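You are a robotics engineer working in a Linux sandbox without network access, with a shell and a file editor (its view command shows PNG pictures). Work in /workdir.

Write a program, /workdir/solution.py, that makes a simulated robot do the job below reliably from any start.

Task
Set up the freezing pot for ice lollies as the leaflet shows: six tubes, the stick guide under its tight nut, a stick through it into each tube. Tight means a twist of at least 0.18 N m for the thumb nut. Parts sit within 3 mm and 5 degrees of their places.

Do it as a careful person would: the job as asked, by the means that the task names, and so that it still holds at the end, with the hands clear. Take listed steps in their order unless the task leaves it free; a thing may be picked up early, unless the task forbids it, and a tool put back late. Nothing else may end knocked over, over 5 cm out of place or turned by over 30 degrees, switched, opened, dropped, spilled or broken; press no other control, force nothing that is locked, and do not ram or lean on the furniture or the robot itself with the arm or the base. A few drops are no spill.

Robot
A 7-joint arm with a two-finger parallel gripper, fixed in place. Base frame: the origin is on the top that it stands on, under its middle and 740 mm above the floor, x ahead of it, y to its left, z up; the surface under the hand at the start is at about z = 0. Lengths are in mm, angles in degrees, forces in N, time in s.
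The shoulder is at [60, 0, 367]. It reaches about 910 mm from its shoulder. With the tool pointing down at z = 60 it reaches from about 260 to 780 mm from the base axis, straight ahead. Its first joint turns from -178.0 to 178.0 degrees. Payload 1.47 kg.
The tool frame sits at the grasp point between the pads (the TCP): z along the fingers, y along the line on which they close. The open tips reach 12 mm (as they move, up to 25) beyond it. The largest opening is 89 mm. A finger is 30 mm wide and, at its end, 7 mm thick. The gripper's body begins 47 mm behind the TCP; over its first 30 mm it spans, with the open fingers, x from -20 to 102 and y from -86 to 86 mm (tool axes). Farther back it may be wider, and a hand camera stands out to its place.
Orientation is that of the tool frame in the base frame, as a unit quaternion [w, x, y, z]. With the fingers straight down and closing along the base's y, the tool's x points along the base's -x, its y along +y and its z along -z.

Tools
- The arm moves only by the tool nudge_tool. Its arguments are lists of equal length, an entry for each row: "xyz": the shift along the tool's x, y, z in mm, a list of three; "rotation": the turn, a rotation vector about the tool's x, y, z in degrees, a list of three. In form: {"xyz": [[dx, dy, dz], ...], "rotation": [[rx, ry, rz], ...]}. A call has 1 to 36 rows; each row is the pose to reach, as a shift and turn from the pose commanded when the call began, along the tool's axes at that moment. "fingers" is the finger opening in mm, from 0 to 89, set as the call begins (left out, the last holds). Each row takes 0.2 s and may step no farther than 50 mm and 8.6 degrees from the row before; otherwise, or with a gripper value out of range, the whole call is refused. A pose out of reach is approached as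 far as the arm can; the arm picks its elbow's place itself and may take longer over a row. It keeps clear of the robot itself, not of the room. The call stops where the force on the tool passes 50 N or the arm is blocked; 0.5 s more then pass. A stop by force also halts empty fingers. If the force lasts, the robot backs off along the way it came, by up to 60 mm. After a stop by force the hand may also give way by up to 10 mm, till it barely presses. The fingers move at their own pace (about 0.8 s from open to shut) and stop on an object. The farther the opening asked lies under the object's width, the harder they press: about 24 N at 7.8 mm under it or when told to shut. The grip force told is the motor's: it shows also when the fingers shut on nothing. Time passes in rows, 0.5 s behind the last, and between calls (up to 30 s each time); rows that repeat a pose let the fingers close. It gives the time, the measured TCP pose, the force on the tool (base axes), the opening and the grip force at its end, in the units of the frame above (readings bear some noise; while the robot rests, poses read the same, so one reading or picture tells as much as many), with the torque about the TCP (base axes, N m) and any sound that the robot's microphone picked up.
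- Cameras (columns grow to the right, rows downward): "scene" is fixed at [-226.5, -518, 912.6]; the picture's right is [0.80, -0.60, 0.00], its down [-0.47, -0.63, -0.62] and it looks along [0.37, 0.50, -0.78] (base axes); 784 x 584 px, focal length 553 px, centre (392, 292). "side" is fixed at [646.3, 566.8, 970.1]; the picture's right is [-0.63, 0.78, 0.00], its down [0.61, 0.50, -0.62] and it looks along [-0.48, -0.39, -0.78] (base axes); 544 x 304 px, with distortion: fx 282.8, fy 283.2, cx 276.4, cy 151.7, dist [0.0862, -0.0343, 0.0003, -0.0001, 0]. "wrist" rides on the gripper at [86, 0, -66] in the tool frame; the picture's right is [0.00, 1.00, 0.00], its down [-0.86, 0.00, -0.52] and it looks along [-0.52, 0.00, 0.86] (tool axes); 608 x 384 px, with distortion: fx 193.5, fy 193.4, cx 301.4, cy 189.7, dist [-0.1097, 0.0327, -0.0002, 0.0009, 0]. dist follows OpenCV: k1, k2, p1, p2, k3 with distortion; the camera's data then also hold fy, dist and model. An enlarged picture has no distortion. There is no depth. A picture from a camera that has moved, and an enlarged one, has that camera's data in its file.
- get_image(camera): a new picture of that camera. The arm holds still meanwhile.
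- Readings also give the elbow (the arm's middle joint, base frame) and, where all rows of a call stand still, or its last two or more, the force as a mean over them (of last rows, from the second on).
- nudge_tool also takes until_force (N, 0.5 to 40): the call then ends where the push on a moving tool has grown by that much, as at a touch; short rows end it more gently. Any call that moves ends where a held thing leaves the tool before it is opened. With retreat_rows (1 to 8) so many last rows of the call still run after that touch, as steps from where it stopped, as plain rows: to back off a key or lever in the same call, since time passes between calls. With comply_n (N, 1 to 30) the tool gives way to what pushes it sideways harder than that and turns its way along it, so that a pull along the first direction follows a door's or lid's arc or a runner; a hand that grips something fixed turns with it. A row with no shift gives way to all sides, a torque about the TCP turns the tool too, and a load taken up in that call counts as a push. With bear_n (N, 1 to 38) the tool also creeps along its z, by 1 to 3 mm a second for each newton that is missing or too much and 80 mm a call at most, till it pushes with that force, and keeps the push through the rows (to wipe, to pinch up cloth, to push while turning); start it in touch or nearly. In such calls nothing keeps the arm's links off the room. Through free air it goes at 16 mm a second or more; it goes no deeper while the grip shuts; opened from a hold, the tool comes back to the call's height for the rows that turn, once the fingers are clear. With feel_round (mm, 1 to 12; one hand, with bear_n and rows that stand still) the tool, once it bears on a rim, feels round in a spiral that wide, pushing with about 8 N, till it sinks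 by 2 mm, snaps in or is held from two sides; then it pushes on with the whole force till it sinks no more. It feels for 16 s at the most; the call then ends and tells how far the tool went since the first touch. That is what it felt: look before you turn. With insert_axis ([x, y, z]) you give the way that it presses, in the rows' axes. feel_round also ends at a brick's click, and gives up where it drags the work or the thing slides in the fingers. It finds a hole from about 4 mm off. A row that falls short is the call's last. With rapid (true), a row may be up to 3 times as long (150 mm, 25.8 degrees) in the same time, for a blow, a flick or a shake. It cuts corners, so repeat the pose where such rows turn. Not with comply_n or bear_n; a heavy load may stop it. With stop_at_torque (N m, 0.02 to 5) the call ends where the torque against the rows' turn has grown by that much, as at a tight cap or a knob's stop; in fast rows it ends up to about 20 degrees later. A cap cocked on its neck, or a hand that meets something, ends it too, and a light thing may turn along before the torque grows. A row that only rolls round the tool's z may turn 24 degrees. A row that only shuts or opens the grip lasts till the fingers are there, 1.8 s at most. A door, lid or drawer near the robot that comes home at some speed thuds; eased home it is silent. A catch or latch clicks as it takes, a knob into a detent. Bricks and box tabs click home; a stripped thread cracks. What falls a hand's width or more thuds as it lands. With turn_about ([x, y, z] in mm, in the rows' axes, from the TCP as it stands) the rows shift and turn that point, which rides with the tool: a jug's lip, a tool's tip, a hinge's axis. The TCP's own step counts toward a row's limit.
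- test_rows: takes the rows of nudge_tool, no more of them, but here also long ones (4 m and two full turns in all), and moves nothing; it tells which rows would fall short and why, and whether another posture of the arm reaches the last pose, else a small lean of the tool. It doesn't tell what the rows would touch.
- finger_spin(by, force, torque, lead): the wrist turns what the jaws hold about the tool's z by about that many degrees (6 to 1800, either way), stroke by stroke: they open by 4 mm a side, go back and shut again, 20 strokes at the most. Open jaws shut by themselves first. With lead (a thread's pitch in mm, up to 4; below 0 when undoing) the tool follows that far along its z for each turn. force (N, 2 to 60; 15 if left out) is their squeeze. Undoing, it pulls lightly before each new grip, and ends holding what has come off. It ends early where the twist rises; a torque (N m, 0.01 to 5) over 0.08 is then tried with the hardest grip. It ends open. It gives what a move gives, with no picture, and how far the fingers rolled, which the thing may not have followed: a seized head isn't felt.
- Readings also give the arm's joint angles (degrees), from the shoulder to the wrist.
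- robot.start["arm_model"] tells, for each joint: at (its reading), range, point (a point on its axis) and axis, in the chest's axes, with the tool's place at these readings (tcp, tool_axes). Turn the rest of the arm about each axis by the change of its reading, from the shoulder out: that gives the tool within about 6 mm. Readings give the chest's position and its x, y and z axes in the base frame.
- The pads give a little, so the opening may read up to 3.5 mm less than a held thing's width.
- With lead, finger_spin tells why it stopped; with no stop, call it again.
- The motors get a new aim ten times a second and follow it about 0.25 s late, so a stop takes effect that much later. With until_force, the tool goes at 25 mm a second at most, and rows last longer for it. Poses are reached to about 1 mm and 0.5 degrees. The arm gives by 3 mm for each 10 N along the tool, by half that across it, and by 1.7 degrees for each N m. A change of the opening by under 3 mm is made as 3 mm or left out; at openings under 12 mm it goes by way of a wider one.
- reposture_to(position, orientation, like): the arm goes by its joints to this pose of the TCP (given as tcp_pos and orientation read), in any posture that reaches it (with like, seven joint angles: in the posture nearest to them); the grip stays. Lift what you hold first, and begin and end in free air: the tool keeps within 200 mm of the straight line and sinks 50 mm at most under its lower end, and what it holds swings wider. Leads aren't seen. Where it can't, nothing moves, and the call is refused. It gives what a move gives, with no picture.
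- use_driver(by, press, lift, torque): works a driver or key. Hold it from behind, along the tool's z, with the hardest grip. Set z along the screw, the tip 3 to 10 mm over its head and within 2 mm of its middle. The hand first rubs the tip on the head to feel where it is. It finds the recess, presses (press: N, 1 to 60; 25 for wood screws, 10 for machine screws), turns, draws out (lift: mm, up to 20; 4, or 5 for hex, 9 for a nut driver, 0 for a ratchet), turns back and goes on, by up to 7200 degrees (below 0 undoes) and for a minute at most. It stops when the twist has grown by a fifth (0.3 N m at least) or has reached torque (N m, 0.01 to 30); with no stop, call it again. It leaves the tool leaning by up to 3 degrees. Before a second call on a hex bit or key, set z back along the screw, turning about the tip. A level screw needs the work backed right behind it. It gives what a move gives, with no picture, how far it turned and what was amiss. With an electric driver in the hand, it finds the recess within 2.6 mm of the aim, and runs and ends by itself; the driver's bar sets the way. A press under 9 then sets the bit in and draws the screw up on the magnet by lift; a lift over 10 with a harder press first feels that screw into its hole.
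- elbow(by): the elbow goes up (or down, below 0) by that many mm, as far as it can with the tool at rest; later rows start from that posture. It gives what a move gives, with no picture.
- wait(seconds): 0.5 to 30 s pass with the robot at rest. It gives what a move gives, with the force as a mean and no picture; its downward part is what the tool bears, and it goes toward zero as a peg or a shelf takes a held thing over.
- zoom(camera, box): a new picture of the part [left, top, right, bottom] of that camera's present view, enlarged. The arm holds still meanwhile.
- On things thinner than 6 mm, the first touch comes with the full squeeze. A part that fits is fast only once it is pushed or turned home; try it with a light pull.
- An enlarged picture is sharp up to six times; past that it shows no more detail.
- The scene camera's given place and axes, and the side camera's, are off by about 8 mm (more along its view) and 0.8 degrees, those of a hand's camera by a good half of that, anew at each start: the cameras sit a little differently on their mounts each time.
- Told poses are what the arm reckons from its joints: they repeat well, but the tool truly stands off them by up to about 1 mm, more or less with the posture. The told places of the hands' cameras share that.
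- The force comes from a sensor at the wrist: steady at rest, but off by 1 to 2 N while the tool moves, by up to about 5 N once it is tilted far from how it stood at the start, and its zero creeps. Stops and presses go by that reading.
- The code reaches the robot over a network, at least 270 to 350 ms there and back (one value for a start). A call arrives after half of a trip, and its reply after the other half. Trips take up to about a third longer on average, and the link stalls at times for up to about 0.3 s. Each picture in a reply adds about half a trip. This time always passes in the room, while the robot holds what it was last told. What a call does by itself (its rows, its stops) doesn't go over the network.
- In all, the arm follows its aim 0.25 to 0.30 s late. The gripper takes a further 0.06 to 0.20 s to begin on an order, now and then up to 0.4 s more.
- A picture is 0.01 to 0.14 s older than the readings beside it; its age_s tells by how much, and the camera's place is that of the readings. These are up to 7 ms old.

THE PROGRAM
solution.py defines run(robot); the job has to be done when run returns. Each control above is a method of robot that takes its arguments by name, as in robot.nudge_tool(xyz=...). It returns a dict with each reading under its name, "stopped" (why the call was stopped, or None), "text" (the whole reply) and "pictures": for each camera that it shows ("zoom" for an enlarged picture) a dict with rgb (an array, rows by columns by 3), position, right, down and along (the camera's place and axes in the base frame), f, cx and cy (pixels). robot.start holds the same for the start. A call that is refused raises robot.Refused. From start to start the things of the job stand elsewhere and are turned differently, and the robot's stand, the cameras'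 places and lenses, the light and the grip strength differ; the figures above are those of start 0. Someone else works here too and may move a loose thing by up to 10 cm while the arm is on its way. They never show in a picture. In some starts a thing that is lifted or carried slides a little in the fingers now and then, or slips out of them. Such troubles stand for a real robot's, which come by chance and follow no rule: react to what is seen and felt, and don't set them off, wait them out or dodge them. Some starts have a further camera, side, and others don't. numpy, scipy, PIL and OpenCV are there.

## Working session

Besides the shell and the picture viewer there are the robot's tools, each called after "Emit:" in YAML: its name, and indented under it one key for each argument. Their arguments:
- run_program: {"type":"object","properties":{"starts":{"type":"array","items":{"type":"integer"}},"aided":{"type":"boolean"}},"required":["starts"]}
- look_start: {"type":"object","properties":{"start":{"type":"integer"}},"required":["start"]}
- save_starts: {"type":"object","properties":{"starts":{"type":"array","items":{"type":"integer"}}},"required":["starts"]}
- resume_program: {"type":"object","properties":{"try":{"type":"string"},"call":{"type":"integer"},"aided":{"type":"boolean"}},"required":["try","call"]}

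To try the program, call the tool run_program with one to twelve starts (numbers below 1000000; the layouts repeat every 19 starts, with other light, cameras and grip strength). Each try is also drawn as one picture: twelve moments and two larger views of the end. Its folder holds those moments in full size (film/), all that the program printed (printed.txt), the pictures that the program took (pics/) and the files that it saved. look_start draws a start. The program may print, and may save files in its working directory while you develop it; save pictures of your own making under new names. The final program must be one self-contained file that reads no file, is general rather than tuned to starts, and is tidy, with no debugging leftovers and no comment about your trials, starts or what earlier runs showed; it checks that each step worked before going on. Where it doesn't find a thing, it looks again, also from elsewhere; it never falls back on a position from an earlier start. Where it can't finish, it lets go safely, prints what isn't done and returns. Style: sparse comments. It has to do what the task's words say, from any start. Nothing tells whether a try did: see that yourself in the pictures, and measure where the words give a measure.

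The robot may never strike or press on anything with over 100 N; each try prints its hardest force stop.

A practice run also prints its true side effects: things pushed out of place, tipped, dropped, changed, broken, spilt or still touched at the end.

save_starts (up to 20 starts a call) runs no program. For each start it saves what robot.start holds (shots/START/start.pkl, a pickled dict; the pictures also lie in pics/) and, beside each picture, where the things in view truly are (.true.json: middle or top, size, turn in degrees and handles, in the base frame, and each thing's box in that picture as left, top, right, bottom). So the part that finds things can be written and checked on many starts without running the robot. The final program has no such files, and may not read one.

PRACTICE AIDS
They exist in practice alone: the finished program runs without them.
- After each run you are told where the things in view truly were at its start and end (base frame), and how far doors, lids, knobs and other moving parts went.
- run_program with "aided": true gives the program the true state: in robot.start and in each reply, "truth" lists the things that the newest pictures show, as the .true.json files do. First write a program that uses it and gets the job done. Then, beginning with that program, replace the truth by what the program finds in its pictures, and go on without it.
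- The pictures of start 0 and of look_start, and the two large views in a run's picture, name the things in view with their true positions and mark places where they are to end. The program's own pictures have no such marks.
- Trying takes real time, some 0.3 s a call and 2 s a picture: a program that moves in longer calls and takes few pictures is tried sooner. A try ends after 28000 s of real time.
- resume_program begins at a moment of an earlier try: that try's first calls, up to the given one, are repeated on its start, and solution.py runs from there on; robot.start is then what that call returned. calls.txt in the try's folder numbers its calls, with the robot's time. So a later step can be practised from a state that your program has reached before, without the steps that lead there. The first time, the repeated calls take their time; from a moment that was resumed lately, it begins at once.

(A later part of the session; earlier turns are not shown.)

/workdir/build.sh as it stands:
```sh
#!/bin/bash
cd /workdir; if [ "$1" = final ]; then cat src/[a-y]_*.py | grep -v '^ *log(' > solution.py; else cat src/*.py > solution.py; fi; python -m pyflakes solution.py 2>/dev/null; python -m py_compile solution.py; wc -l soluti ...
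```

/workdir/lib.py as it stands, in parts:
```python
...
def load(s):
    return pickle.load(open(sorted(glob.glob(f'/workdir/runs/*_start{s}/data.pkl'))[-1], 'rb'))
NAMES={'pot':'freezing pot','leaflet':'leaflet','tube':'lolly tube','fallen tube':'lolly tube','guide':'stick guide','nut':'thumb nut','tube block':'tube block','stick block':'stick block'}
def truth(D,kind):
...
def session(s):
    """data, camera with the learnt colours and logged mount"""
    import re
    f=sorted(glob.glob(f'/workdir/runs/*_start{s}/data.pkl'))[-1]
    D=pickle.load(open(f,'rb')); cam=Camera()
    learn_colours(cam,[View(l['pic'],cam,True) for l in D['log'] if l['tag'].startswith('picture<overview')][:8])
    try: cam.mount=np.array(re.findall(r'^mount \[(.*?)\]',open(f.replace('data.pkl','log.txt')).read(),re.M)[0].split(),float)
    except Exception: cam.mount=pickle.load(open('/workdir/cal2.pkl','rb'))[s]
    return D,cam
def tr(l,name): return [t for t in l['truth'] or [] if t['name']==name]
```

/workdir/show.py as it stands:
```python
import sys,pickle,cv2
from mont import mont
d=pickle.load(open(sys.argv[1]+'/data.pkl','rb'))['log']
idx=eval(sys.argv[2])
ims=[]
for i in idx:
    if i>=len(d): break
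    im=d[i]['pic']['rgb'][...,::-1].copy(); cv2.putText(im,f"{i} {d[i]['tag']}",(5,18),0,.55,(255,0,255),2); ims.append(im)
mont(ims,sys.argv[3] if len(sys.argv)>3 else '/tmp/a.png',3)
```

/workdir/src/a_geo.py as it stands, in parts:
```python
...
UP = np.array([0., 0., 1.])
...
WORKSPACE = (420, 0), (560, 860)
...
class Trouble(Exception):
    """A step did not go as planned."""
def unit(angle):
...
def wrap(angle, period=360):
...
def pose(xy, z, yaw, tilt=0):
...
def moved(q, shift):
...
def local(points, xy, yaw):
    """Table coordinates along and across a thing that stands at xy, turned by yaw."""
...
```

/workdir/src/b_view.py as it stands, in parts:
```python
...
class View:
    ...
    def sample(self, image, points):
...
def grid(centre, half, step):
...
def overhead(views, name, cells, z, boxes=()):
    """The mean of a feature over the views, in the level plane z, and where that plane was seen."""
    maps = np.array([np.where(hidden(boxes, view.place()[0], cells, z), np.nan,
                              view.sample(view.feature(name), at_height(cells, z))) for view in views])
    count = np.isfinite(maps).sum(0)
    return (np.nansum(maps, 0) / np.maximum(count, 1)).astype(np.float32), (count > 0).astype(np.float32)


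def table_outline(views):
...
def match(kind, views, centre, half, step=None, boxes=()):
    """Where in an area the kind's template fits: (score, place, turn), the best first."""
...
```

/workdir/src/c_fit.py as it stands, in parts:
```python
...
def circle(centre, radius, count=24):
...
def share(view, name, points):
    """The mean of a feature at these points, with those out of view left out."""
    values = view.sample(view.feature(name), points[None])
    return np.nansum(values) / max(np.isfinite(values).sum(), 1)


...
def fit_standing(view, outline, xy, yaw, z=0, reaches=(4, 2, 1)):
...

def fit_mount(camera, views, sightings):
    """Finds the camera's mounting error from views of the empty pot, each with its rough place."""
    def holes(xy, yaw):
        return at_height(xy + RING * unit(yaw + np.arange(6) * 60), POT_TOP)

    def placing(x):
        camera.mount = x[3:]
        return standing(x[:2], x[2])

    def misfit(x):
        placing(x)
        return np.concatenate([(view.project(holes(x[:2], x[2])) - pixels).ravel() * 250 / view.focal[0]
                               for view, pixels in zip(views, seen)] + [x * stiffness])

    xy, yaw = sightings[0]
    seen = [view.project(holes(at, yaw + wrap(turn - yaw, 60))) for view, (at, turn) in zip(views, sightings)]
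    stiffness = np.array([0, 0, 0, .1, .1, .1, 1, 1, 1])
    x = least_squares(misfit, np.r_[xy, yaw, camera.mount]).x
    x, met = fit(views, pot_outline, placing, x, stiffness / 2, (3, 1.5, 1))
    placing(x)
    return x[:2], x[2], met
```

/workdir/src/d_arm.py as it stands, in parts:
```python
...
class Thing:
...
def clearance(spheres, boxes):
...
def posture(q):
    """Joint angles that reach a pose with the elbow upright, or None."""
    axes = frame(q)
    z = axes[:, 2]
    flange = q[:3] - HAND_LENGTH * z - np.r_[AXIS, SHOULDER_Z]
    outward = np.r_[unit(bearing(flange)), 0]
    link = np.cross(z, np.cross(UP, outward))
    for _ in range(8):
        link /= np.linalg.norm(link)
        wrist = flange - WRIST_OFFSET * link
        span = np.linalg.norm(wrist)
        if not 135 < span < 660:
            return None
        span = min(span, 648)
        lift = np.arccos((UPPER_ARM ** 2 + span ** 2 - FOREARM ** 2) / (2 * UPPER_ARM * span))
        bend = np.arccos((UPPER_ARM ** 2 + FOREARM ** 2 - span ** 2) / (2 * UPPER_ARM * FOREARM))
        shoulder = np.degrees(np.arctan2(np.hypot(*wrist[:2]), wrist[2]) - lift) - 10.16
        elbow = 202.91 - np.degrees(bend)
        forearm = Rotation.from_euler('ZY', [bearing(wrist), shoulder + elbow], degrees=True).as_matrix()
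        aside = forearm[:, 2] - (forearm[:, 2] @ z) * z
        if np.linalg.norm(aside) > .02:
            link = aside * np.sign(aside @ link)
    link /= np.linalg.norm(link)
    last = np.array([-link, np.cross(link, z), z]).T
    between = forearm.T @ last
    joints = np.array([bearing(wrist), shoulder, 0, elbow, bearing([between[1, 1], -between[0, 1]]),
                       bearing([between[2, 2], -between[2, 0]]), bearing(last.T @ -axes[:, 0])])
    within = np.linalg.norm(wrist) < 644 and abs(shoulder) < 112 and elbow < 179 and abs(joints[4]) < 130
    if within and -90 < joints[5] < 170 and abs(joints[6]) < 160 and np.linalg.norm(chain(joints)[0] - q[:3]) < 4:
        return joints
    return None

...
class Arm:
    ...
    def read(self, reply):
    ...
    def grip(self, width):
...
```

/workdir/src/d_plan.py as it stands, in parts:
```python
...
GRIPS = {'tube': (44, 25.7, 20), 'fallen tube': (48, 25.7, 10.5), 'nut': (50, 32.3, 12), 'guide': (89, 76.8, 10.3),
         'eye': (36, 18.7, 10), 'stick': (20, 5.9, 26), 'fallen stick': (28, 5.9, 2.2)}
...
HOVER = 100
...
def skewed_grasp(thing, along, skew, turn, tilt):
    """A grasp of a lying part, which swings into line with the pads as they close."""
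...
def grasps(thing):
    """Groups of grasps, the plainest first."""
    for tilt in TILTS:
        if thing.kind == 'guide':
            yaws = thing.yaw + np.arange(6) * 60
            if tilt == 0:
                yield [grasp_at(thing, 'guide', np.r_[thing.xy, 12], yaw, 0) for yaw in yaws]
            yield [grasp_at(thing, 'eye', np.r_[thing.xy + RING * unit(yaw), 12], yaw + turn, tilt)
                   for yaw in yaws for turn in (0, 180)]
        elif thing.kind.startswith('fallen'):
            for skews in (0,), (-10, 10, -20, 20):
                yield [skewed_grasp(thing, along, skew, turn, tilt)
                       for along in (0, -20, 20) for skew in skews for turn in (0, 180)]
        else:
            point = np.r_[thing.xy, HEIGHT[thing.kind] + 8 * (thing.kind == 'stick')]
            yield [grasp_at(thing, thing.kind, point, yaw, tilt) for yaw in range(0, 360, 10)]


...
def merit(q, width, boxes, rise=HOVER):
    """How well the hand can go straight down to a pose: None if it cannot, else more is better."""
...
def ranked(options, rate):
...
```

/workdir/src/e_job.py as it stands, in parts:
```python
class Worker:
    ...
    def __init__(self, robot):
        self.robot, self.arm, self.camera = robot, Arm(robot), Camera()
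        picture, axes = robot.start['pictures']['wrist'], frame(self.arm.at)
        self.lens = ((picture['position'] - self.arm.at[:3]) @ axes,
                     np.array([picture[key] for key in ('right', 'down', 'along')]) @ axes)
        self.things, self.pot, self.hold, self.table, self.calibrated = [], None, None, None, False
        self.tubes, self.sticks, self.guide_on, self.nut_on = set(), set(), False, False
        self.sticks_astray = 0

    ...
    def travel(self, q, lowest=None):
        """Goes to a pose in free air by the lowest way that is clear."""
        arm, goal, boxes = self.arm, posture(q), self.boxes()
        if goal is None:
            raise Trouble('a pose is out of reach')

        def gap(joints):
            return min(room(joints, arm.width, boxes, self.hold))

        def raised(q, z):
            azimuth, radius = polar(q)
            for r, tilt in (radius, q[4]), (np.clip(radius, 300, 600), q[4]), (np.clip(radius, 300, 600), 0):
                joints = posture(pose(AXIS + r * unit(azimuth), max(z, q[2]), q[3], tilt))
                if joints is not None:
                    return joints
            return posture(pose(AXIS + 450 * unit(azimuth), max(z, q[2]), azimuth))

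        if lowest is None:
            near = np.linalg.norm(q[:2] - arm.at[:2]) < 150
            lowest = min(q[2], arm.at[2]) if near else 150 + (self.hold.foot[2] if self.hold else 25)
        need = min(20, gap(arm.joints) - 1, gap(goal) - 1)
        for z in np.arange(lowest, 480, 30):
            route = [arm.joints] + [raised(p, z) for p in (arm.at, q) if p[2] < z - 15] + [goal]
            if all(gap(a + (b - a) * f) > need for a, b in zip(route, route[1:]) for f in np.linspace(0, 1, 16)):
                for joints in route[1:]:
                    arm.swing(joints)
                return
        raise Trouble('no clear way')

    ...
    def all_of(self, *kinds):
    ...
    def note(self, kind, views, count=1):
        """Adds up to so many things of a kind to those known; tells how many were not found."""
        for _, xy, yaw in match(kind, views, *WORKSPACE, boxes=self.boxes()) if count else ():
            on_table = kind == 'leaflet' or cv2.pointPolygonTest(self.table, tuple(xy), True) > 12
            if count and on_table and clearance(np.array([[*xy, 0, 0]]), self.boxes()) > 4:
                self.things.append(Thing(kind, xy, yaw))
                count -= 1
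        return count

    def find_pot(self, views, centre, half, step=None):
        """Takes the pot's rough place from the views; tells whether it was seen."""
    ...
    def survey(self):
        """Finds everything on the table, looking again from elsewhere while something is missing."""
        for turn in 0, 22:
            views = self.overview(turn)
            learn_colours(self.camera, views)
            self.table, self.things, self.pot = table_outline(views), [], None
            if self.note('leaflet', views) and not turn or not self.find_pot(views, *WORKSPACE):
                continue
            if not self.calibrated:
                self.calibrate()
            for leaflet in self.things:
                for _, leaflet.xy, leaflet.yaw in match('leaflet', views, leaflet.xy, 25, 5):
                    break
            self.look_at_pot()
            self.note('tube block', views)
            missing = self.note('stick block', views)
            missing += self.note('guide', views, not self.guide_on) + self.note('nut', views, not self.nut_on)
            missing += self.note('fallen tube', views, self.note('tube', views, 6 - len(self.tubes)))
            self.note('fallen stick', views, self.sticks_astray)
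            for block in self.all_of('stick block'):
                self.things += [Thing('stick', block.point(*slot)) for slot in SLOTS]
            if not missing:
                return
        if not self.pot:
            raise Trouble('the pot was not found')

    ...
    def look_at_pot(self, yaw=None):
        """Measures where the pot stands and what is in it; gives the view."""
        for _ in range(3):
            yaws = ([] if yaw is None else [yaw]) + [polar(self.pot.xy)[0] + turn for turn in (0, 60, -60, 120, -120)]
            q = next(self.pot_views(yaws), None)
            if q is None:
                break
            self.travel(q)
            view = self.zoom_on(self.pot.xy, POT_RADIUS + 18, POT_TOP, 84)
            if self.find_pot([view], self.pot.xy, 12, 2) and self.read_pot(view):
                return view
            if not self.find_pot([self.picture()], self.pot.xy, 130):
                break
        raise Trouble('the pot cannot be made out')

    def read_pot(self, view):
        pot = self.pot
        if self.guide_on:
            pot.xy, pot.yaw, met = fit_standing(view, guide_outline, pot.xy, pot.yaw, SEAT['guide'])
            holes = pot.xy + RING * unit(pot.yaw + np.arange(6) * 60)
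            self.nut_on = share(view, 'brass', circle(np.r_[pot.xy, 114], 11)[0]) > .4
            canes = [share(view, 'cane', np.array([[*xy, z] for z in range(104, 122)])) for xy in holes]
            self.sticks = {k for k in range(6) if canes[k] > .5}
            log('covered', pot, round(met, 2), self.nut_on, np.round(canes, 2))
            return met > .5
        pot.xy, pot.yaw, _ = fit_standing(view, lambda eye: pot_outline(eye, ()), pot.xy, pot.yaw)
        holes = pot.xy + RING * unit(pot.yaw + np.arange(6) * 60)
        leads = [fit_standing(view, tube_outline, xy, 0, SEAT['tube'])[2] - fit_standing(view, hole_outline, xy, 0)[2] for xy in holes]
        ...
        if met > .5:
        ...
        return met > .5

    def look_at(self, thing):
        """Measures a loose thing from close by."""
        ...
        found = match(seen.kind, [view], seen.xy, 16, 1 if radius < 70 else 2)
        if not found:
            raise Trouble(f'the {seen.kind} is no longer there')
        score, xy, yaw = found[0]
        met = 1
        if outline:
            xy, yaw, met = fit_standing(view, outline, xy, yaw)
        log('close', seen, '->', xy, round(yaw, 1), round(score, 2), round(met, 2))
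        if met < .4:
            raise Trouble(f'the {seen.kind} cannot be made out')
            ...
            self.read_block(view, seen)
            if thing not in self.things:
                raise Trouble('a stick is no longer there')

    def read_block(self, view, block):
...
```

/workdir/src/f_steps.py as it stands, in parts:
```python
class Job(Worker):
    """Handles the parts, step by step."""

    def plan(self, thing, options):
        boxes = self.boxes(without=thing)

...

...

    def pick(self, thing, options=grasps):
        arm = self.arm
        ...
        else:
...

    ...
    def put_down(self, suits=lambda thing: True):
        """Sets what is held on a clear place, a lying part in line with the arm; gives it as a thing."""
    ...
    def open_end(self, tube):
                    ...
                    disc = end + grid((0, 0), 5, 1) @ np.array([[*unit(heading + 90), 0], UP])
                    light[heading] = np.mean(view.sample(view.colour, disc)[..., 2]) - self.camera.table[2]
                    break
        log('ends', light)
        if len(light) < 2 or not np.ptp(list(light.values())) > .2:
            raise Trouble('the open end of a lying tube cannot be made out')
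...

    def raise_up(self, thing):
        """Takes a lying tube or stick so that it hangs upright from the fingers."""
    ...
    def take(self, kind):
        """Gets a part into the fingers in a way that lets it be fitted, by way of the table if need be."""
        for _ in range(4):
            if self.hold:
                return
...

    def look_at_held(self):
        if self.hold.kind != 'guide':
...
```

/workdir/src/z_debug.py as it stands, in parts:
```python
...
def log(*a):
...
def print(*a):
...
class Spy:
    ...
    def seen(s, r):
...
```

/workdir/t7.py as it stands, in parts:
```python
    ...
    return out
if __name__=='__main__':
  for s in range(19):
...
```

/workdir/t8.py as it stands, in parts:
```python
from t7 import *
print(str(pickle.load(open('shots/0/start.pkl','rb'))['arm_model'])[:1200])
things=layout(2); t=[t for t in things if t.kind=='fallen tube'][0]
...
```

```bash
cd /workdir; cat > lg.sh <<'EOF'
#!/bin/bash
# compact log: lg.sh RUNDIR [pattern]
sed 's/Thing(kind=//; s/xy=array//; s/np.float64//g; s/zoom<zoom_on<//; s/<work//; s/<take//; s/\([0-9]\.[0-9][0-9]\)[0-9]*/\1/g; s/  */ /g' $(ls -d /workdir/runs/*_start$1 | tail -1)/log.txt
EOF
chmod +x lg.sh; ./lg.sh 57 | grep -v '^#' | head -12; echo; ./lg.sh 59 | grep -v '^pot' | sed -n '/raise_up/,$p' | cut -c1-210 | grep -v overview | head -60
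```

```text
mount [-4.11 4.98 -0.15 -0.51 0.05 -0.16] 0.99
pot 'pot', ([393.25, 30.77]), yaw=(48.78)) 1.0 [-0.5 -0.33 -0.25 -0.39 -0.78 -0.64] [0.43 0.58 0.63 0.62 0.61 0.44]
close 'tube', ([217., 127.]), yaw=(0.0)) -> [215.79 125.96] 0.0 0.99 1.0
pot 'pot', ([393.52, 30.97]), yaw=(48.80)) 0.96 [-0.44 -0.42 -0.44 -0.5 -0.5 -0.56] [0.74 0.51 0.55 0.46 0.55 0.69]
insert tube 0 0 [430.4 73.11] 8.8
pot 'pot', ([393.18, 30.77]), yaw=(48.81)) 1.0 [ 0.44 -0.47 -0.42 -0.5 -0.64 -0.56] [0. 0.67 0.57 0.44 0.53 0.65]
close 'tube', ([499., 286.]), yaw=(0.0)) -> [499.18 284.85] -0.0 0.99 1.0
pot 'pot', ([393.07, 30.7 ]), yaw=(48.74)) 0.96 [ 0.47 -0.53 -0.42 -0.44 -0.47 -0.58] [0. 0.48 0.51 0.71 0.76 0.78]
insert tube 1 0 [375.08 83.73] 7.4
pot 'pot', ([393.29, 30.77]), yaw=(48.69)) 0.93 [ 0.36 0.5 -0.31 -0.31 -0.83 -0.47] [0. 0. 0.55 0.71 0.79 0.81]
PRINT Trouble: the hand cannot get at the tube
pot 'pot', ([393.26, 30.76]), yaw=(-11.29)) 0.97 [-0.56 0.5 0.5 -0.36 -0.86 -0.53] [0.41 0. 0. 0.61 0.64 0.58]

#137 266s swing<travel<pick<raise_up [383.5,11.2,220.2,-19.5,-9.2,-3.8] F[0.1,0.1,0.0] T-0.01 w38.6 [3,-11,-1,146,0,55,22] 
#138 268s swing<travel<pick<raise_up [190.0,65.9,174.9,30.0,-19.8,-0.1] F[0.2,0.2,-0.2] T-0.01 w38.6 [28,-36,0,174,-1,62,-2] 
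#139 270s swing<travel<pick<raise_up [190.4,66.1,131.8,29.7,-20.1,-0.2] F[0.1,-0.1,0.2] T-0.03 w38.6 [28,-24,0,176,-1,48,-1] 
#140 271s grip<pick<raise_up [190.5,66.2,132.0,29.9,-19.9,-0.1] F[0.0,0.1,0.2] T-0.01 w47.6 [28,-24,0,176,-1,48,-1] 
#141 pic34 look_at<pick<raise_up [(' tube',[174,53,13],145,90)]
close 'fallen tube', ([172., 48.]), yaw=(50.0)) -> [168. 45.] 60.0 0.9 1
PRINT Trouble: the hand cannot get at the fallen tube
#142 274s grip<back_off [190.5,66.2,132.0,29.9,-19.9,-0.1] F[0.2,-0.1,0.2] T-0.02 w60.8 [28,-24,0,176,-1,48,-1] 
#143 276s back_off [190.0,66.1,230.0,29.9,-19.7,-0.1] F[0.5,0.7,0.1] T0.0 w60.8 [28,-45,1,168,0,77,-2] 
#169 320s swing<travel<look_at_pot<survey [371.6,247.2,322.8,38.3,8.0,-0.1] F[0.1,0.3,0.3] T-0.02 w88.9 [38,-19,0,139,0,52,0] 
#170 323s swing<travel<look_at_pot<survey [503.3,40.1,280.7,4.9,3.7,-0.2] F[0.3,-0.2,-0.3] T-0.01 w88.9 [7,-4,-2,130,0,50,1] 
#171 325s swing<travel<look_at_pot<survey [485.3,-230.9,220.0,-28.7,-0.1,0.1] F[0.6,-0.3,-0.1] T-0.01 w88.9 [-28,11,0,123,0,47,0] 
#172 pic43 look_at_pot<survey [('g pot',[536,-259,56],-126,0),(' tube',[481,-253,46],-89,0)]
#173 333s swing<travel<pick<raise_up [375.2,-2.8,217.4,0.8,-10.1,0.1] F[0.1,-0.1,-0.4] T0.0 w88.9 [0,-12,0,148,0,54,-1] 
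#174 334s swing<travel<pick<raise_up [190.2,66.2,175.5,30.1,-19.8,-0.0] F[0.3,0.2,0.2] T-0.02 w88.9 [28,-36,0,174,-1,62,-2] 
#175 337s swing<travel<pick<raise_up [190.0,66.5,131.9,30.0,-19.8,-0.1] F[0.0,-0.2,-0.2] T-0.02 w88.9 [28,-24,0,176,-1,48,-1] 
#176 338s grip<pick<raise_up [189.9,66.5,131.8,30.0,-19.8,-0.1] F[0.1,-0.4,0.0] T-0.04 w48.4 [28,-24,0,176,-1,48,-1] 
#177 pic44 look_at<pick<raise_up [(' tube',[174,53,13],145,90)]
close 'fallen tube', ([172., 48.]), yaw=(50.0)) -> [169. 44.] 57.6 0.89 1
#178 341s move<pick<raise_up [184.7,64.9,131.8,37.8,-19.8,-0.0] F[0.3,0.0,-0.1] T-0.01 w48.4 [30,-26,1,177,-2,48,-5] 
#179 343s move<pick<raise_up [184.3,64.9,64.3,37.6,-20.1,0.0] F[0.4,-0.1,-0.4] T-0.03 w48.4 [27,1,2,176,-7,23,-1] 
#180 345s feel<pick<raise_up [185.7,64.2,32.5,37.7,-20.0,-0.0] F[0.3,0.1,0.3] T-0.01 w48.4 [29,14,-2,174,-15,13,4] 
#181 347s grip<pick<raise_up [185.5,64.0,32.6,37.7,-20.0,-0.0] F[0.1,0.1,1.4] T-0.01 w25.4 [29,14,-2,174,-15,13,4] 
#182 350s move<pick<raise_up [185.7,64.4,132.7,37.7,-19.9,0.1] F[0.1,0.3,-0.1] T0.0 w25.4 [28,-26,3,177,-2,48,-6] 
#183 352s swing<travel<put_down<raise_up [186.7,64.9,189.4,37.7,-20.0,0.1] F[-0.1,-0.1,-0.4] T-0.01 w25.4 [30,-40,0,173,-2,67,-6] 
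#184 354s swing<travel<put_down<raise_up [316.3,176.2,237.0,38.7,-20.0,-0.1] F[-0.1,0.0,-0.3] T0.0 w25.4 [32,-7,4,139,-1,68,-3] 
#185 356s swing<travel<put_down<raise_up [424.1,306.0,189.0,40.3,-19.7,0.0] F[0.4,0.4,-0.5] T0.01 w25.4 [39,26,1,104,0,70,0] 
#186 358s swing<travel<put_down<raise_up [424.9,305.7,132.1,40.1,-19.8,-0.0] F[-0.1,0.0,-0.5] T0.01 w25.4 [39,32,1,106,-1,63,0] 
#187 360s move<put_down<raise_up [425.2,306.5,52.6,40.3,-19.7,0.0] F[0.5,-0.2,0.1] T-0.03 w25.4 [39,41,1,105,-1,54,1] 
#188 362s feel<put_down<raise_up [424.8,306.0,41.7,40.1,-19.9,0.0] F[0.0,-0.4,0.9] T-0.02 w25.4 [39,43,2,104,-1,53,1] stopped in row 7: the force on the tool changed by as much a 
#189 364s grip<let_go<put_down<raise_up [424.8,306.0,41.7,40.1,-19.9,0.0] F[0.4,0.0,0.1] T-0.02 w38.2 [39,43,2,104,-1,53,1] 
#190 366s move<let_go<put_down<raise_up [424.9,305.7,141.9,40.1,-19.9,0.0] F[-0.2,-0.2,-0.2] T-0.01 w38.2 [38,31,2,105,-1,64,1] 
#191 pic45 look_at<raise_up [(' tube',[411,294,13],131,90)]
close 'fallen tube', ([404.72, 289.25]), yaw=(40.0)) -> [401.72 286.25] 43.2 0.98 1
#192 369s swing<travel<open_end<raise_up [454.0,335.8,130.3,43.3,-0.1,0.0] F[0.0,0.0,-0.2] T-0.02 w38.2 [40,26,1,117,-1,36,-2] 
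#193 pic46 open_end<raise_up []
#194 371s swing<travel<open_end<raise_up [454.4,335.7,175.5,43.3,-0.0,0.0] F[0.3,0.1,-0.1] T-0.01 w38.2 [39,21,1,117,-1,42,-2] 
#195 375s swing<travel<open_end<raise_up [289.1,263.7,175.1,-91.9,0.2,-0.2] F[0.2,0.4,-0.2] T0.0 w38.2 [46,-6,3,153,0,34,141] 
#196 376s swing<travel<open_end<raise_up [289.3,263.6,129.8,-91.9,0.2,-0.2] F[0.3,0.3,-0.4] T0.0 w38.2 [46,2,3,154,0,24,141] 
#197 pic47 open_end<raise_up []
ends {(43.2): np.float32(-0.00), (223.2): np.float32(-0.23)}
#198 380s swing<travel<pick<raise_up [356.7,285.7,100.5,-25.7,8.1,23.6] F[0.0,-0.3,-0.2] T0.0 w38.2 [41,18,1,158,-4,-21,70] 
#199 382s swing<travel<pick<raise_up [381.5,266.3,131.3,43.4,49.8,-0.1] F[0.1,-0.2,-0.3] T0.0 w38.2 [35,34,0,163,-6,-67,-3] 
#200 384s grip<pick<raise_up [381.2,267.0,131.8,43.4,49.8,-0.1] F[-0.1,-0.1,-0.2] T-0.02 w48.4 [35,33,1,163,-6,-66,-3] 
#201 pic48 look_at<pick<raise_up [(' tube',[411,294,13],131,90)]
close 'fallen tube', ([401.72, 286.25]), yaw=(223.2)) -> [410.72 295.25] 38.4 1.0 1
#202 387s move<pick<raise_up [389.0,277.7,131.1,38.1,49.8,0.2] F[0.5,-0.3,-0.5] T0.05 w48.4 [39,33,3,161,4,-64,-1] 
#203 388s move<pick<raise_up [388.7,277.2,64.6,38.4,49.9,0.1] F[-0.3,0.4,0.1] T-0.08 w48.4 [39,51,2,153,3,-74,-1] 
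#204 391s feel<pick<raise_up [388.2,277.6,30.5,38.4,49.9,0.1] F[0.4,-0.2,0.1] T0.04 w48.4 [39,59,2,148,3,-77,-1] 
#205 392s grip<pick<raise_up [388.3,277.6,30.8,38.4,49.9,0.1] F[0.4,-0.2,0.0] T0.04 w25.4 [39,59,2,148,3,-77,-1] 
#206 395s move<pick<raise_up [388.1,277.5,130.1,38.3,49.8,0.1] F[0.1,-0.2,-0.6] T0.01 w25.4 [38,34,4,161,4,-65,-1] 
#207 397s swing<travel<put_down<fit_tube [426.5,320.7,40.5,38.4,20.2,1.6] F[-0.3,-1.2,4.4] T-0.03 w25.4 [39,35,3,138,5,-13,-3] 
#208 399s swing<travel<put_down<fit_tube [423.8,317.7,49.7,39.8,-9.9,1.5] F[-0.3,-0.7,-0.3] T-0.02 w25.4 [41,37,0,114,3,39,-2] 
#209 401s swing<travel<put_down<fit_tube [396.0,281.5,167.1,40.0,-40.1,0.2] F[0.6,-0.1,-0.5] T-0.05 w25.4 [40,39,-1,90,0,91,0] 
#210 403s move<put_down<fit_tube [395.9,281.9,87.1,40.1,-40.0,0.2] F[0.4,0.5,-0.3] T0.02 w25.4 [40,48,0,90,0,82,0] 
#211 407s feel<put_down<fit_tube [395.9,281.5,62.7,40.0,-40.1,0.2] F[0.5,0.4,-0.1] T0.0 w25.4 [40,50,0,90,0,80,0] 
#212 408s grip<let_go<put_down [395.9,281.6,62.9,40.0,-40.1,0.2] F[0.4,0.4,-0.1] T0.0 w38.2 [40,50,0,90,0,80,0] 
#213 410s move<let_go<put_down [395.8,281.4,163.4,40.0,-40.0,0.1] F[0.5,0.7,0.1] T0.02 w38.2 [40,39,0,91,0,90,0] 
#214 412s swing<travel<pick<fit_tube [381.4,270.0,182.2,40.0,0.1,-0.0] F[0.3,0.1,0.3] T-0.02 w38.2 [39,4,1,138,0,37,0] 
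#215 414s grip<pick<fit_tube [381.4,269.8,182.2,40.0,-0.0,0.0] F[0.3,0.0,0.0] T0.0 w44.5 [39,4,1,138,0,37,0] 
```

```bash
cd /workdir && cat > t11.py <<'EOF'
from lib import *
import builtins
def log(*a): pass
class Fake:
    def __init__(s): s.start=pickle.load(open('shots/0/start.pkl','rb'))
def replay(s,first=0,n=6):
    D,cam=session(s); w=Job(Fake()); w.camera=cam; w.calibrated=True
    views=[View(l['pic'],cam,True) for l in D['log'] if l['tag'].startswith('picture<overview')][first*8:first*8+8]
    w.table=table_outline(views); w.note('leaflet',views); w.find_pot(views,*WORKSPACE)
    for leaflet in w.things:
        for _, leaflet.xy, leaflet.yaw in match('leaflet', views, leaflet.xy, 25, 5): break
    for k in 'tube block','stick block','guide','nut': w.note(k,views)
    w.note('fallen tube',views,w.note('tube',views,n))
    return D,w,views
if __name__=='__main__':
    D,w,views=replay(int(sys.argv[1]))
    for t in w.things:
        try: g=w.plan(t,grasps) if 'block' not in t.kind and t.kind!='leaflet' else None
        except Trouble as e: g=e
        print(t.kind,t.xy,round(t.yaw),getattr(g,'pose',g))
EOF
python t11.py 57;  python show.py runs/015_start59 '[34,45,46,47,48,49]' /tmp/a.png; python -c "
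import cv2;i=cv2.imread('/tmp/a.png');cv2.imwrite('/tmp/a.png',cv2.resize(i,None,fx=1500/i.shape[1],fy=1500/i.shape[1],interpolation=cv2.INTER_AREA))"
```

```text
leaflet [645. 125.] 268 None
tube block [232. 370.] 79 None
stick block [ 256. -428.] 85 None
guide [ 424. -224.] 26 [ 424.   -224.     19.08  325.71    0.      0.  ]
nut [178. -26.] 0 [183.01 -28.89  32.03 330.   -30.     0.  ]
tube [169. 538.] 0 [169.   538.    81.77  80.     0.     0.  ]
tube [349. 199.] 0 [349.   199.    81.77  40.     0.     0.  ]
tube [499. 286.] 0 [499.   286.    81.77  50.     0.     0.  ]
tube [292. 226.] 0 [292.   226.    81.77  50.     0.     0.  ]
tube [217. 127.] 0 [218.42 126.75  84.15 170.    10.     0.  ]
tube [769. 409.] 0 the hand cannot get at the tube
```

View /tmp/a.png

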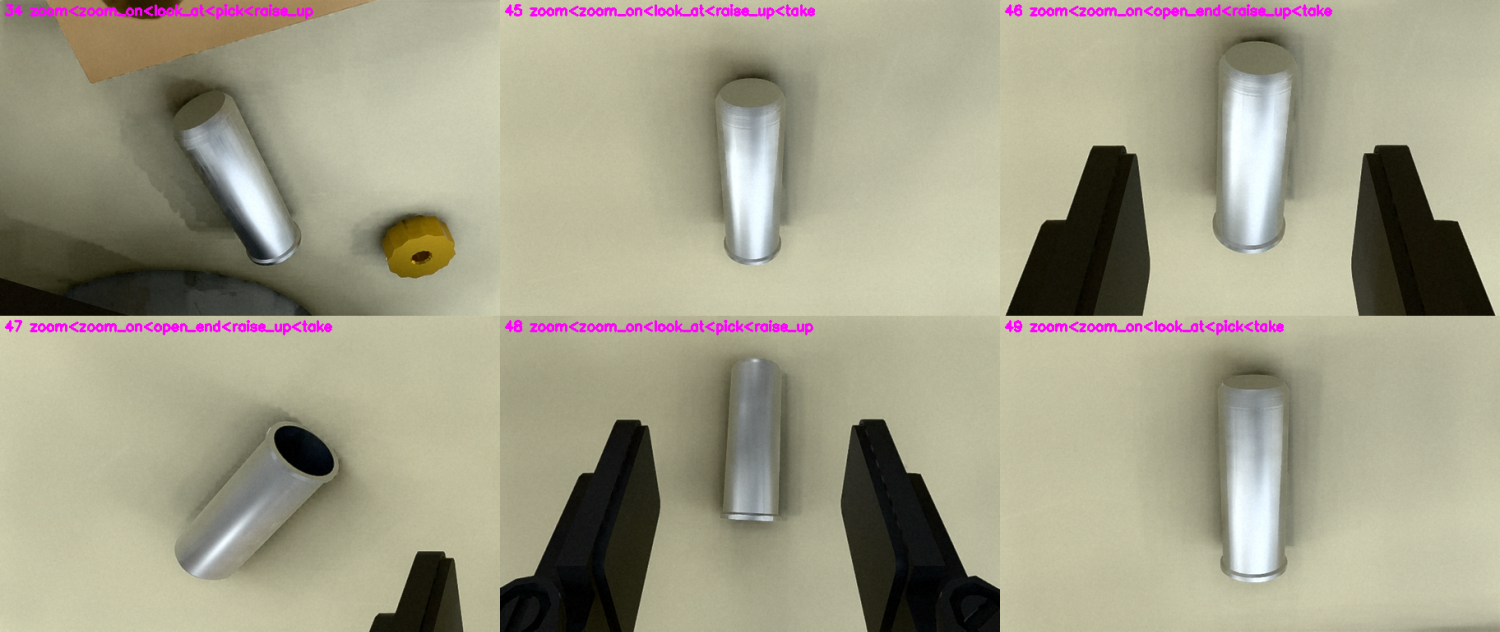

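```bash
cd /workdir && python - <<'EOF'
s=open('src/b_view.py').read()
s=s.replace("""    return (np.nansum(maps, 0) / np.maximum(count, 1)).astype(np.float32), (count > 0).astype(np.float32)""",
"""    mean = np.nansum(maps, 0) / np.maximum(count, min(len(views), 1.6))
    return mean.astype(np.float32), (count > 0).astype(np.float32)""")
open('src/b_view.py','w').write(s)

s=open('src/c_fit.py').read()
s=s.replace("def fit_mount(",'''def fit_lying(view, kind, xy, yaw):
    """Measures a lying part by the strip of its own colour; also gives the share of its length seen."""
    name, z, length = ('grey', 24, 72) if kind == 'fallen tube' else ('wood', 4, 118)
    cells = grid(xy, length, .8)
    coloured = cells[overhead([view], name, cells, z)[0] > .5]
    for _ in range(3):
        along, across = local(coloured, xy, yaw)
        strip = (abs(along) < length / 2 + 14) & (abs(across) < z / 3 + 5)
        if strip.sum() < 100:
            return xy, yaw, 0
        slope, aside = np.polyfit(along[strip], across[strip], 1)
        ends = np.percentile(along[strip], [1, 99])
        xy = xy + ends.mean() * unit(yaw) + (aside + slope * ends.mean()) * unit(yaw + 90)
        yaw += np.degrees(np.arctan(slope))
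    return xy, yaw, 1 - abs(np.ptp(ends) / length - 1)


def fit_mount(''')
open('src/c_fit.py','w').write(s)

s=open('src/e_job.py').read()
s=s.replace("""        met = 1
        if outline:
            xy, yaw, met = fit_standing(view, outline, xy, yaw)
""","""        xy, yaw, met = fit_standing(view, outline, xy, yaw) if outline else fit_lying(view, seen.kind, xy, yaw)
""")
s=s.replace("self.nut_on = share(view, 'brass', circle(np.r_[pot.xy, 114], 11)[0]) > .4","self.nut_on = share(view, 'brass', circle(np.r_[pot.xy, 114], 11)[0]) > .4")
s=s.replace("arm, goal, boxes = self.arm, posture(q), self.boxes()","arm, goal, boxes = self.arm, posture(q), np.vstack([self.boxes(), (0, 0, 0, 0, 0, 2000, 30)])")
s=s.replace("""            if count and on_table and clearance(np.array([[*xy, 0, 0]]), self.boxes()) > 4:
""","""            phantom = any(kind == other.kind and np.linalg.norm(xy - other.xy) < 10 for other in self.phantoms)
            if count and on_table and not phantom and clearance(np.array([[*xy, 0, 0]]), self.boxes()) > 4:
""")
s=s.replace("""        if not found:
            raise Trouble(f'the {seen.kind} is no longer there')""","""        if not found:
            self.phantoms.append(seen)
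            raise Trouble(f'the {seen.kind} is no longer there')""")
s=s.replace("""            if not missing:
                return
""","""            if not missing:
                return
            self.phantoms = []
""")
s=s.replace("self.sticks_astray = 0","self.sticks_astray, self.phantoms = 0, []")
open('src/e_job.py','w').write(s)
s=open('src/c_fit.py').read()
s=s.replace("return np.nansum(values) / max(np.isfinite(values).sum(), 1)","return float(np.nansum(values) / max(np.isfinite(values).sum(), 1))")
open('src/c_fit.py','w').write(s)

s=open('src/f_steps.py').read()
a=s.index("    def plan(self"); b=s.index("    def pick(")
s=s[:a]+'''    def plan(self, thing, options=grasps):
        """The best grasp of the first group that has a possible one, or None."""
        boxes = self.boxes(without=thing)

        def rate(grasp):
            score = merit(grasp.pose, GRIPS[grasp.grip][0], boxes)
            return None if score is None else score - abs(wrap(grasp.pose[3] - self.arm.at[3])) / 90

        return next((grasp for group in options(thing) for grasp in ranked(group, rate)), None)

'''+s[b:]
s=s.replace("""        for _ in range(3):
            self.travel(moved(grasp.pose, HOVER * UP))
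            arm.grip(GRIPS[grasp.grip][0])
            self.look_at(thing)
            grasp = self.plan(thing, options)
            change = moved(grasp.pose, HOVER * UP) - arm.at
            if np.linalg.norm(change[:3]) < 20 and abs(wrap(change[3:])).max() < 12:
                break
        else:
            raise Trouble(f'the {thing.kind} does not keep still')
""","""        for attempt in range(4):
            if not grasp or attempt == 3:
                raise Trouble(f'the hand cannot get at the {thing.kind}')
            change = moved(grasp.pose, HOVER * UP) - arm.at
            if attempt and np.linalg.norm(change[:3]) < 20 and abs(wrap(change[3:])).max() < 12:
                break
            self.travel(moved(grasp.pose, HOVER * UP))
            self.look_at(thing)
            if thing not in self.things:
                return None
            grasp = self.plan(thing, options)
""")
s=s.replace("""                    light[heading] = np.mean(view.sample(view.colour, disc)[..., 2]) - self.camera.table[2]
""","""                    light[heading] = min(np.mean(view.sample(view.colour, disc + np.r_[shift * unit(heading), 0])[..., 2])
                                         for shift in range(-6, 7, 2))
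""").replace("np.ptp(list(light.values())) > .2","np.ptp(list(light.values())) > .4")
a=s.index("        for _ in range(4):\n            if self.hold:"); b=s.index("    def look_at_held")
s=s[:a]+'''        for _ in range(8):
            nearest = sorted(self.all_of(kind), key=lambda thing: np.linalg.norm(thing.xy - self.pot.xy))
            thing = next((thing for thing in nearest + self.all_of('fallen ' + kind) if self.plan(thing)), None)
            if not thing:
                break
            if thing.kind != kind:
                self.raise_up(thing)
                if kind == 'tube':
                    self.put_down()
            elif grasp := self.pick(thing):
                if grasp.grip == 'eye' or (kind == 'nut' and grasp.hold.tilt) or (kind == 'tube' and grasp.hold.tilt < -10):
                    self.put_down()
            if self.hold:
                return
        raise Trouble(f'no {kind} was found that the hand can get at')

'''+s[b:]
open('src/f_steps.py','w').write(s)
s=open('src/e_job.py').read()
s=s.replace("""            if thing not in self.things:
                raise Trouble('a stick is no longer there')
""","")
open('src/e_job.py','w').write(s)
EOF
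cat > t12.py <<'EOF'
from lib import *
D,cam=session(59)
for i in 34,44,45,46,47,48,49:
    l=D['log'][i]; v=View(l['pic'],cam); t=[t for t in tr(l,'lolly tube') if t['tilt']>45][0]
    _,xy,yaw=match('fallen tube',[v],t['centre'][:2],16,1)[0]
    xy2,yaw2,met=fit_lying(v,'fallen tube',xy,yaw)
    print(i,np.round(local(xy,t['centre'][:2],t['yaw']+90),1),np.round(local(xy2,t['centre'][:2],t['yaw']+90),1),round(wrap(yaw2-t['yaw']-90,180),1),round(met,2))
EOF
python t12.py; python t11.py 57 | tail -2
```

```text
34 [10.  -0.3] [0.5 3.7] 1.7 0.93
44 [10.8  0.2] [0.5 4.1] 1.8 0.93
45 [12.   0.1] [1.9 0.2] 0.1 0.92
46 [12.   0.1] [2. 0.] 0.0 0.92
47 [-2.9  1.2] [-1.8  0.2] -0.4 1.0
48 [0. 0.] [1.1 0.8] -0.2 0.97
49 [ 7.8 -0. ] [0.9 0.6] 0.1 0.94
tube [217. 127.] 0 [218.42 126.75  84.15 170.    10.     0.  ]
fallen tube [100. 332.] 170 [ 80.3  335.47  28.12 170.     0.     0.  ]
```

```bash
cd /workdir && python - <<'EOF'
s=open('src/f_steps.py').read()
s=s.replace("""            self.travel(moved(grasp.pose, HOVER * UP))
            self.look_at(thing)
""","""            if arm.width > GRIPS[grasp.grip][0] + 3:
                arm.grip(GRIPS[grasp.grip][0])
            self.travel(moved(grasp.pose, HOVER * UP))
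            self.look_at(thing)
""")
open('src/f_steps.py','w').write(s)
s=open('src/d_plan.py').read()
s=s.replace("""            for skews in (0,), (-10, 10, -20, 20):
                yield [skewed_grasp(thing, along, skew, turn, tilt)
                       for along in (0, -20, 20) for skew in skews for turn in (0, 180)]
""","""            for alongs, skews in ((0,), (0,)), ((0, -18, 18), (0, -10, 10, -20, 20)):
                yield [skewed_grasp(thing, *choice, tilt) for choice in product(alongs, skews, (0, 180))]
""")
open('src/d_plan.py','w').write(s)
EOF
./build.sh
```

```text
1277 solution.py
```

Emit:
run_program:
  starts: [76,78,72,51]
  aided: true

```text
start 76: the program ran to its end; ended at 711 s after 385 calls; force stops 0; side effects: none; picture: runs/016_start76/film.png
truly, at the start (base frame, mm): freezing pot middle [393.0, 31.0, 56.0], turned 169.0 degrees; lolly tube middle [499.0, 285.0, 38.0], turned -112.0 degrees; lolly tube middle [215.0, 125.0, 38.0], turned 127.0 degrees; lolly tube middle [168.0, 536.0, 38.0], turned 52.0 degrees; lolly tube middle [292.0, 226.0, 38.0], turned -58.0 degrees; lolly tube middle [104.0, 332.0, 13.0], turned 80.0 degrees; lolly tube middle [347.0, 198.0, 38.0], turned 94.0 degrees; stick guide middle [424.0, -226.0, 6.0], turned 90.0 degrees; bamboo stick middle [211.0, -402.0, 68.0], turned -96.0 degrees; bamboo stick middle [207.0, -446.0, 68.0], turned -96.0 degrees; bamboo stick middle [256.0, -407.0, 68.0], turned -96.0 degrees; bamboo stick middle [252.0, -450.0, 68.0], turned -96.0 degrees; bamboo stick middle [301.0, -411.0, 68.0], turned -96.0 degrees; bamboo stick middle [297.0, -455.0, 68.0], turned -96.0 degrees; thumb nut middle [180.0, -27.0, 7.0], turned -96.0 degrees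; leaflet middle [642.0, 126.0, 133.0], turned -90.0 degrees
truly, at the end (base frame, mm): freezing pot middle [393.0, 31.0, 56.0], turned 169.0 degrees; lolly tube middle [356.0, -11.0, 46.0], turned -145.0 degrees; lolly tube middle [375.0, 83.0, 46.0], turned 132.0 degrees; lolly tube middle [411.0, -22.0, 46.0], turned -63.0 degrees; lolly tube middle [337.0, 42.0, 46.0], turned -95.0 degrees; lolly tube middle [449.0, 20.0, 46.0], turned 50.0 degrees; lolly tube middle [430.0, 73.0, 46.0], turned 90.0 degrees; stick guide middle [393.0, 31.0, 92.0], turned 109.0 degrees; bamboo stick middle [211.0, -402.0, 68.0], turned -96.0 degrees; bamboo stick middle [207.0, -446.0, 68.0], turned -96.0 degrees; bamboo stick middle [256.0, -407.0, 68.0], turned -96.0 degrees; bamboo stick middle [252.0, -450.0, 68.0], turned -96.0 degrees; bamboo stick middle [301.0, -411.0, 68.0], turned -96.0 degrees; bamboo stick middle [297.0, -455.0, 68.0], turned -96.0 degrees; thumb nut middle [126.0, -73.0, 7.0], turned -93.0 degrees; leaflet middle [642.0, 126.0, 133.0], turned -90.0 degrees
Trouble: the fingers missed the nut
Trouble: no nut was found that the hand can get at
Trouble: no nut was found that the hand can get at
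Trouble: no nut was found that the hand can get at

start 78: the program ran to its end; ended at 1037 s after 564 calls; force stops 0; side effects: none; picture: runs/016_start78/film.png
truly, at the start (base frame, mm): freezing pot middle [536.0, -259.0, 56.0], turned -126.0 degrees; lolly tube middle [320.0, -58.0, 38.0], turned -120.0 degrees; lolly tube middle [174.0, 53.0, 13.0], turned 145.0 degrees; lolly tube middle [527.0, -48.0, 38.0], turned 96.0 degrees; lolly tube middle [545.0, 137.0, 38.0], turned -56.0 degrees; lolly tube middle [496.0, 116.0, 38.0], turned -121.0 degrees; lolly tube middle [346.0, 249.0, 38.0], turned -21.0 degrees; stick guide middle [735.0, -158.0, 6.0], turned -66.0 degrees; bamboo stick middle [647.0, -412.0, 68.0], turned -27.0 degrees; bamboo stick middle [686.0, -432.0, 68.0], turned -27.0 degrees; bamboo stick middle [667.0, -372.0, 68.0], turned -27.0 degrees; bamboo stick middle [706.0, -392.0, 68.0], turned -27.0 degrees; bamboo stick middle [687.0, -332.0, 68.0], turned -27.0 degrees; bamboo stick middle [727.0, -351.0, 68.0], turned -27.0 degrees; thumb nut middle [182.0, -49.0, 7.0], turned 174.0 degrees
truly, at the end (base frame, mm): freezing pot middle [535.0, -259.0, 56.0], turned -126.0 degrees; lolly tube middle [513.0, -209.0, 46.0], turned -137.0 degrees; lolly tube middle [591.0, -266.0, 46.0], turned 95.0 degrees; lolly tube middle [569.0, -215.0, 46.0], turned 117.0 degrees; lolly tube middle [502.0, -305.0, 46.0], turned -64.0 degrees; lolly tube middle [480.0, -254.0, 46.0], turned -162.0 degrees; lolly tube middle [558.0, -311.0, 46.0], turned -130.0 degrees; stick guide middle [535.0, -259.0, 91.0], turned -67.0 degrees; bamboo stick middle [479.0, -252.0, 72.0], turned -23.0 degrees; bamboo stick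 middle [590.0, -265.0, 72.0], turned -24.0 degrees; bamboo stick middle [512.0, -208.0, 72.0], turned -23.0 degrees; bamboo stick middle [557.0, -311.0, 72.0], turned -24.0 degrees; bamboo stick middle [568.0, -214.0, 72.0], turned -25.0 degrees; bamboo stick middle [502.0, -304.0, 72.0], turned -23.0 degrees; thumb nut middle [535.0, -259.0, 104.0], turned -177.0 degrees; stick block middle [687.0, -382.0, 19.0], turned -26.0 degrees
Trouble: the views of the pot do not agree
Trouble: the views of the pot do not agree
Trouble: the views of the pot do not agree

start 72: the program ran to its end; ended at 1052 s after 550 calls; force stops 0; side effects: lolly stick is still touched; picture: runs/016_start72/film.png
truly, at the start (base frame, mm): freezing pot middle [269.0, 185.0, 56.0], turned -86.0 degrees; lolly tube middle [305.0, 407.0, 38.0], turned 40.0 degrees; lolly tube middle [206.0, 374.0, 38.0], turned 174.0 degrees; lolly tube middle [260.0, 323.0, 38.0], turned -11.0 degrees; lolly tube middle [114.0, 443.0, 38.0], turned 115.0 degrees; lolly tube middle [412.0, 434.0, 38.0], turned 116.0 degrees; lolly tube middle [103.0, 637.0, 38.0], turned 145.0 degrees; stick guide middle [189.0, -33.0, 6.0], turned -88.0 degrees; bamboo stick middle [203.0, -201.0, 68.0], turned -63.0 degrees; bamboo stick middle [223.0, -240.0, 68.0], turned -63.0 degrees; bamboo stick middle [243.0, -180.0, 68.0], turned -63.0 degrees; bamboo stick middle [263.0, -219.0, 68.0], turned -63.0 degrees; bamboo stick middle [283.0, -160.0, 68.0], turned -63.0 degrees; bamboo stick middle [303.0, -199.0, 68.0], turned -63.0 degrees; thumb nut middle [133.0, 360.0, 7.0], turned 65.0 degrees; leaflet middle [587.0, 298.0, 133.0], turned -94.0 degrees
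truly, at the end (base frame, mm): freezing pot middle [270.0, 184.0, 56.0], turned -86.0 degrees; lolly tube middle [319.0, 159.0, 46.0], turned -18.0 degrees; lolly tube middle [265.0, 239.0, 46.0], turned 166.0 degrees; lolly tube middle [316.0, 216.0, 46.0], turned -23.0 degrees; lolly tube middle [224.0, 153.0, 46.0], turned 77.0 degrees; lolly tube middle [219.0, 209.0, 46.0], turned 68.0 degrees; lolly tube middle [274.0, 128.0, 46.0], turned 126.0 degrees; stick guide middle [270.0, 184.0, 91.0], turned -26.0 degrees; bamboo stick middle [203.0, -200.0, 168.0], turned -63.0 degrees; bamboo stick middle [223.0, -240.0, 68.0], turned -63.0 degrees; bamboo stick middle [317.0, 216.0, 72.0], turned 26.0 degrees; bamboo stick middle [263.0, -219.0, 68.0], turned -63.0 degrees; bamboo stick middle [319.0, 159.0, 72.0], turned -19.0 degrees; bamboo stick middle [265.0, 239.0, 72.0], turned 25.0 degrees; thumb nut middle [270.0, 184.0, 104.0], turned -35.0 degrees; stick block middle [253.0, -200.0, 19.0], turned -63.0 degrees
Trouble: a tube is not in its hole
Trouble: the fingers missed the nut
Trouble: the nut does not go into its place
Trouble: it found no way there; nothing moved

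start 51: the program ran to its end; ended at 515 s after 284 calls; force stops 0; side effects: none; picture: runs/016_start51/film.png
truly, at the start (base frame, mm): freezing pot middle [319.0, 189.0, 56.0], turned 167.0 degrees; lolly tube middle [393.0, 555.0, 38.0], turned -163.0 degrees; lolly tube middle [142.0, 482.0, 38.0], turned -113.0 degrees; lolly tube middle [84.0, 606.0, 38.0], turned 153.0 degrees; lolly tube middle [419.0, 408.0, 38.0], turned -29.0 degrees; lolly tube middle [287.0, 404.0, 38.0], turned 52.0 degrees; lolly tube middle [156.0, 342.0, 38.0], turned 37.0 degrees; stick guide middle [465.0, -43.0, 6.0], turned -116.0 degrees; bamboo stick middle [203.0, -116.0, 68.0], turned -80.0 degrees; bamboo stick middle [210.0, -160.0, 68.0], turned -80.0 degrees; bamboo stick middle [247.0, -109.0, 68.0], turned -80.0 degrees; bamboo stick middle [254.0, -152.0, 68.0], turned -80.0 degrees; bamboo stick middle [291.0, -101.0, 68.0], turned -80.0 degrees; bamboo stick middle [299.0, -144.0, 68.0], turned -80.0 degrees; thumb nut middle [378.0, 630.0, 7.0], turned -144.0 degrees; stick block middle [251.0, -130.0, 19.0], turned -80.0 degrees
truly, at the end (base frame, mm): freezing pot middle [319.0, 189.0, 56.0], turned 167.0 degrees; lolly tube middle [281.0, 149.0, 46.0], turned 173.0 degrees; lolly tube middle [264.0, 202.0, 46.0], turned -176.0 degrees; lolly tube middle [335.0, 136.0, 46.0], turned 150.0 degrees; lolly tube middle [303.0, 243.0, 46.0], turned -1.0 degrees; lolly tube middle [374.0, 176.0, 46.0], turned 0.0 degrees; lolly tube middle [357.0, 231.0, 46.0], turned 3.0 degrees; stick guide middle [319.0, 190.0, 92.0], turned -74.0 degrees; bamboo stick middle [203.0, -116.0, 68.0], turned -80.0 degrees; bamboo stick middle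 [210.0, -160.0, 68.0], turned -80.0 degrees; bamboo stick middle [247.0, -109.0, 68.0], turned -80.0 degrees; bamboo stick middle [254.0, -152.0, 68.0], turned -80.0 degrees; bamboo stick middle [291.0, -101.0, 68.0], turned -80.0 degrees; bamboo stick middle [299.0, -144.0, 68.0], turned -80.0 degrees; thumb nut middle [378.0, 630.0, 7.0], turned -144.0 degrees; tube block middle [280.0, 560.0, 16.0], turned -90.0 degrees
Trouble: a move did not arrive (stopped in row 6: the held thing left the tool; the commanded pose is now the measured one)
Trouble: the nut cannot be made out
Trouble: the nut cannot be made out
Trouble: the nut cannot be made out
```

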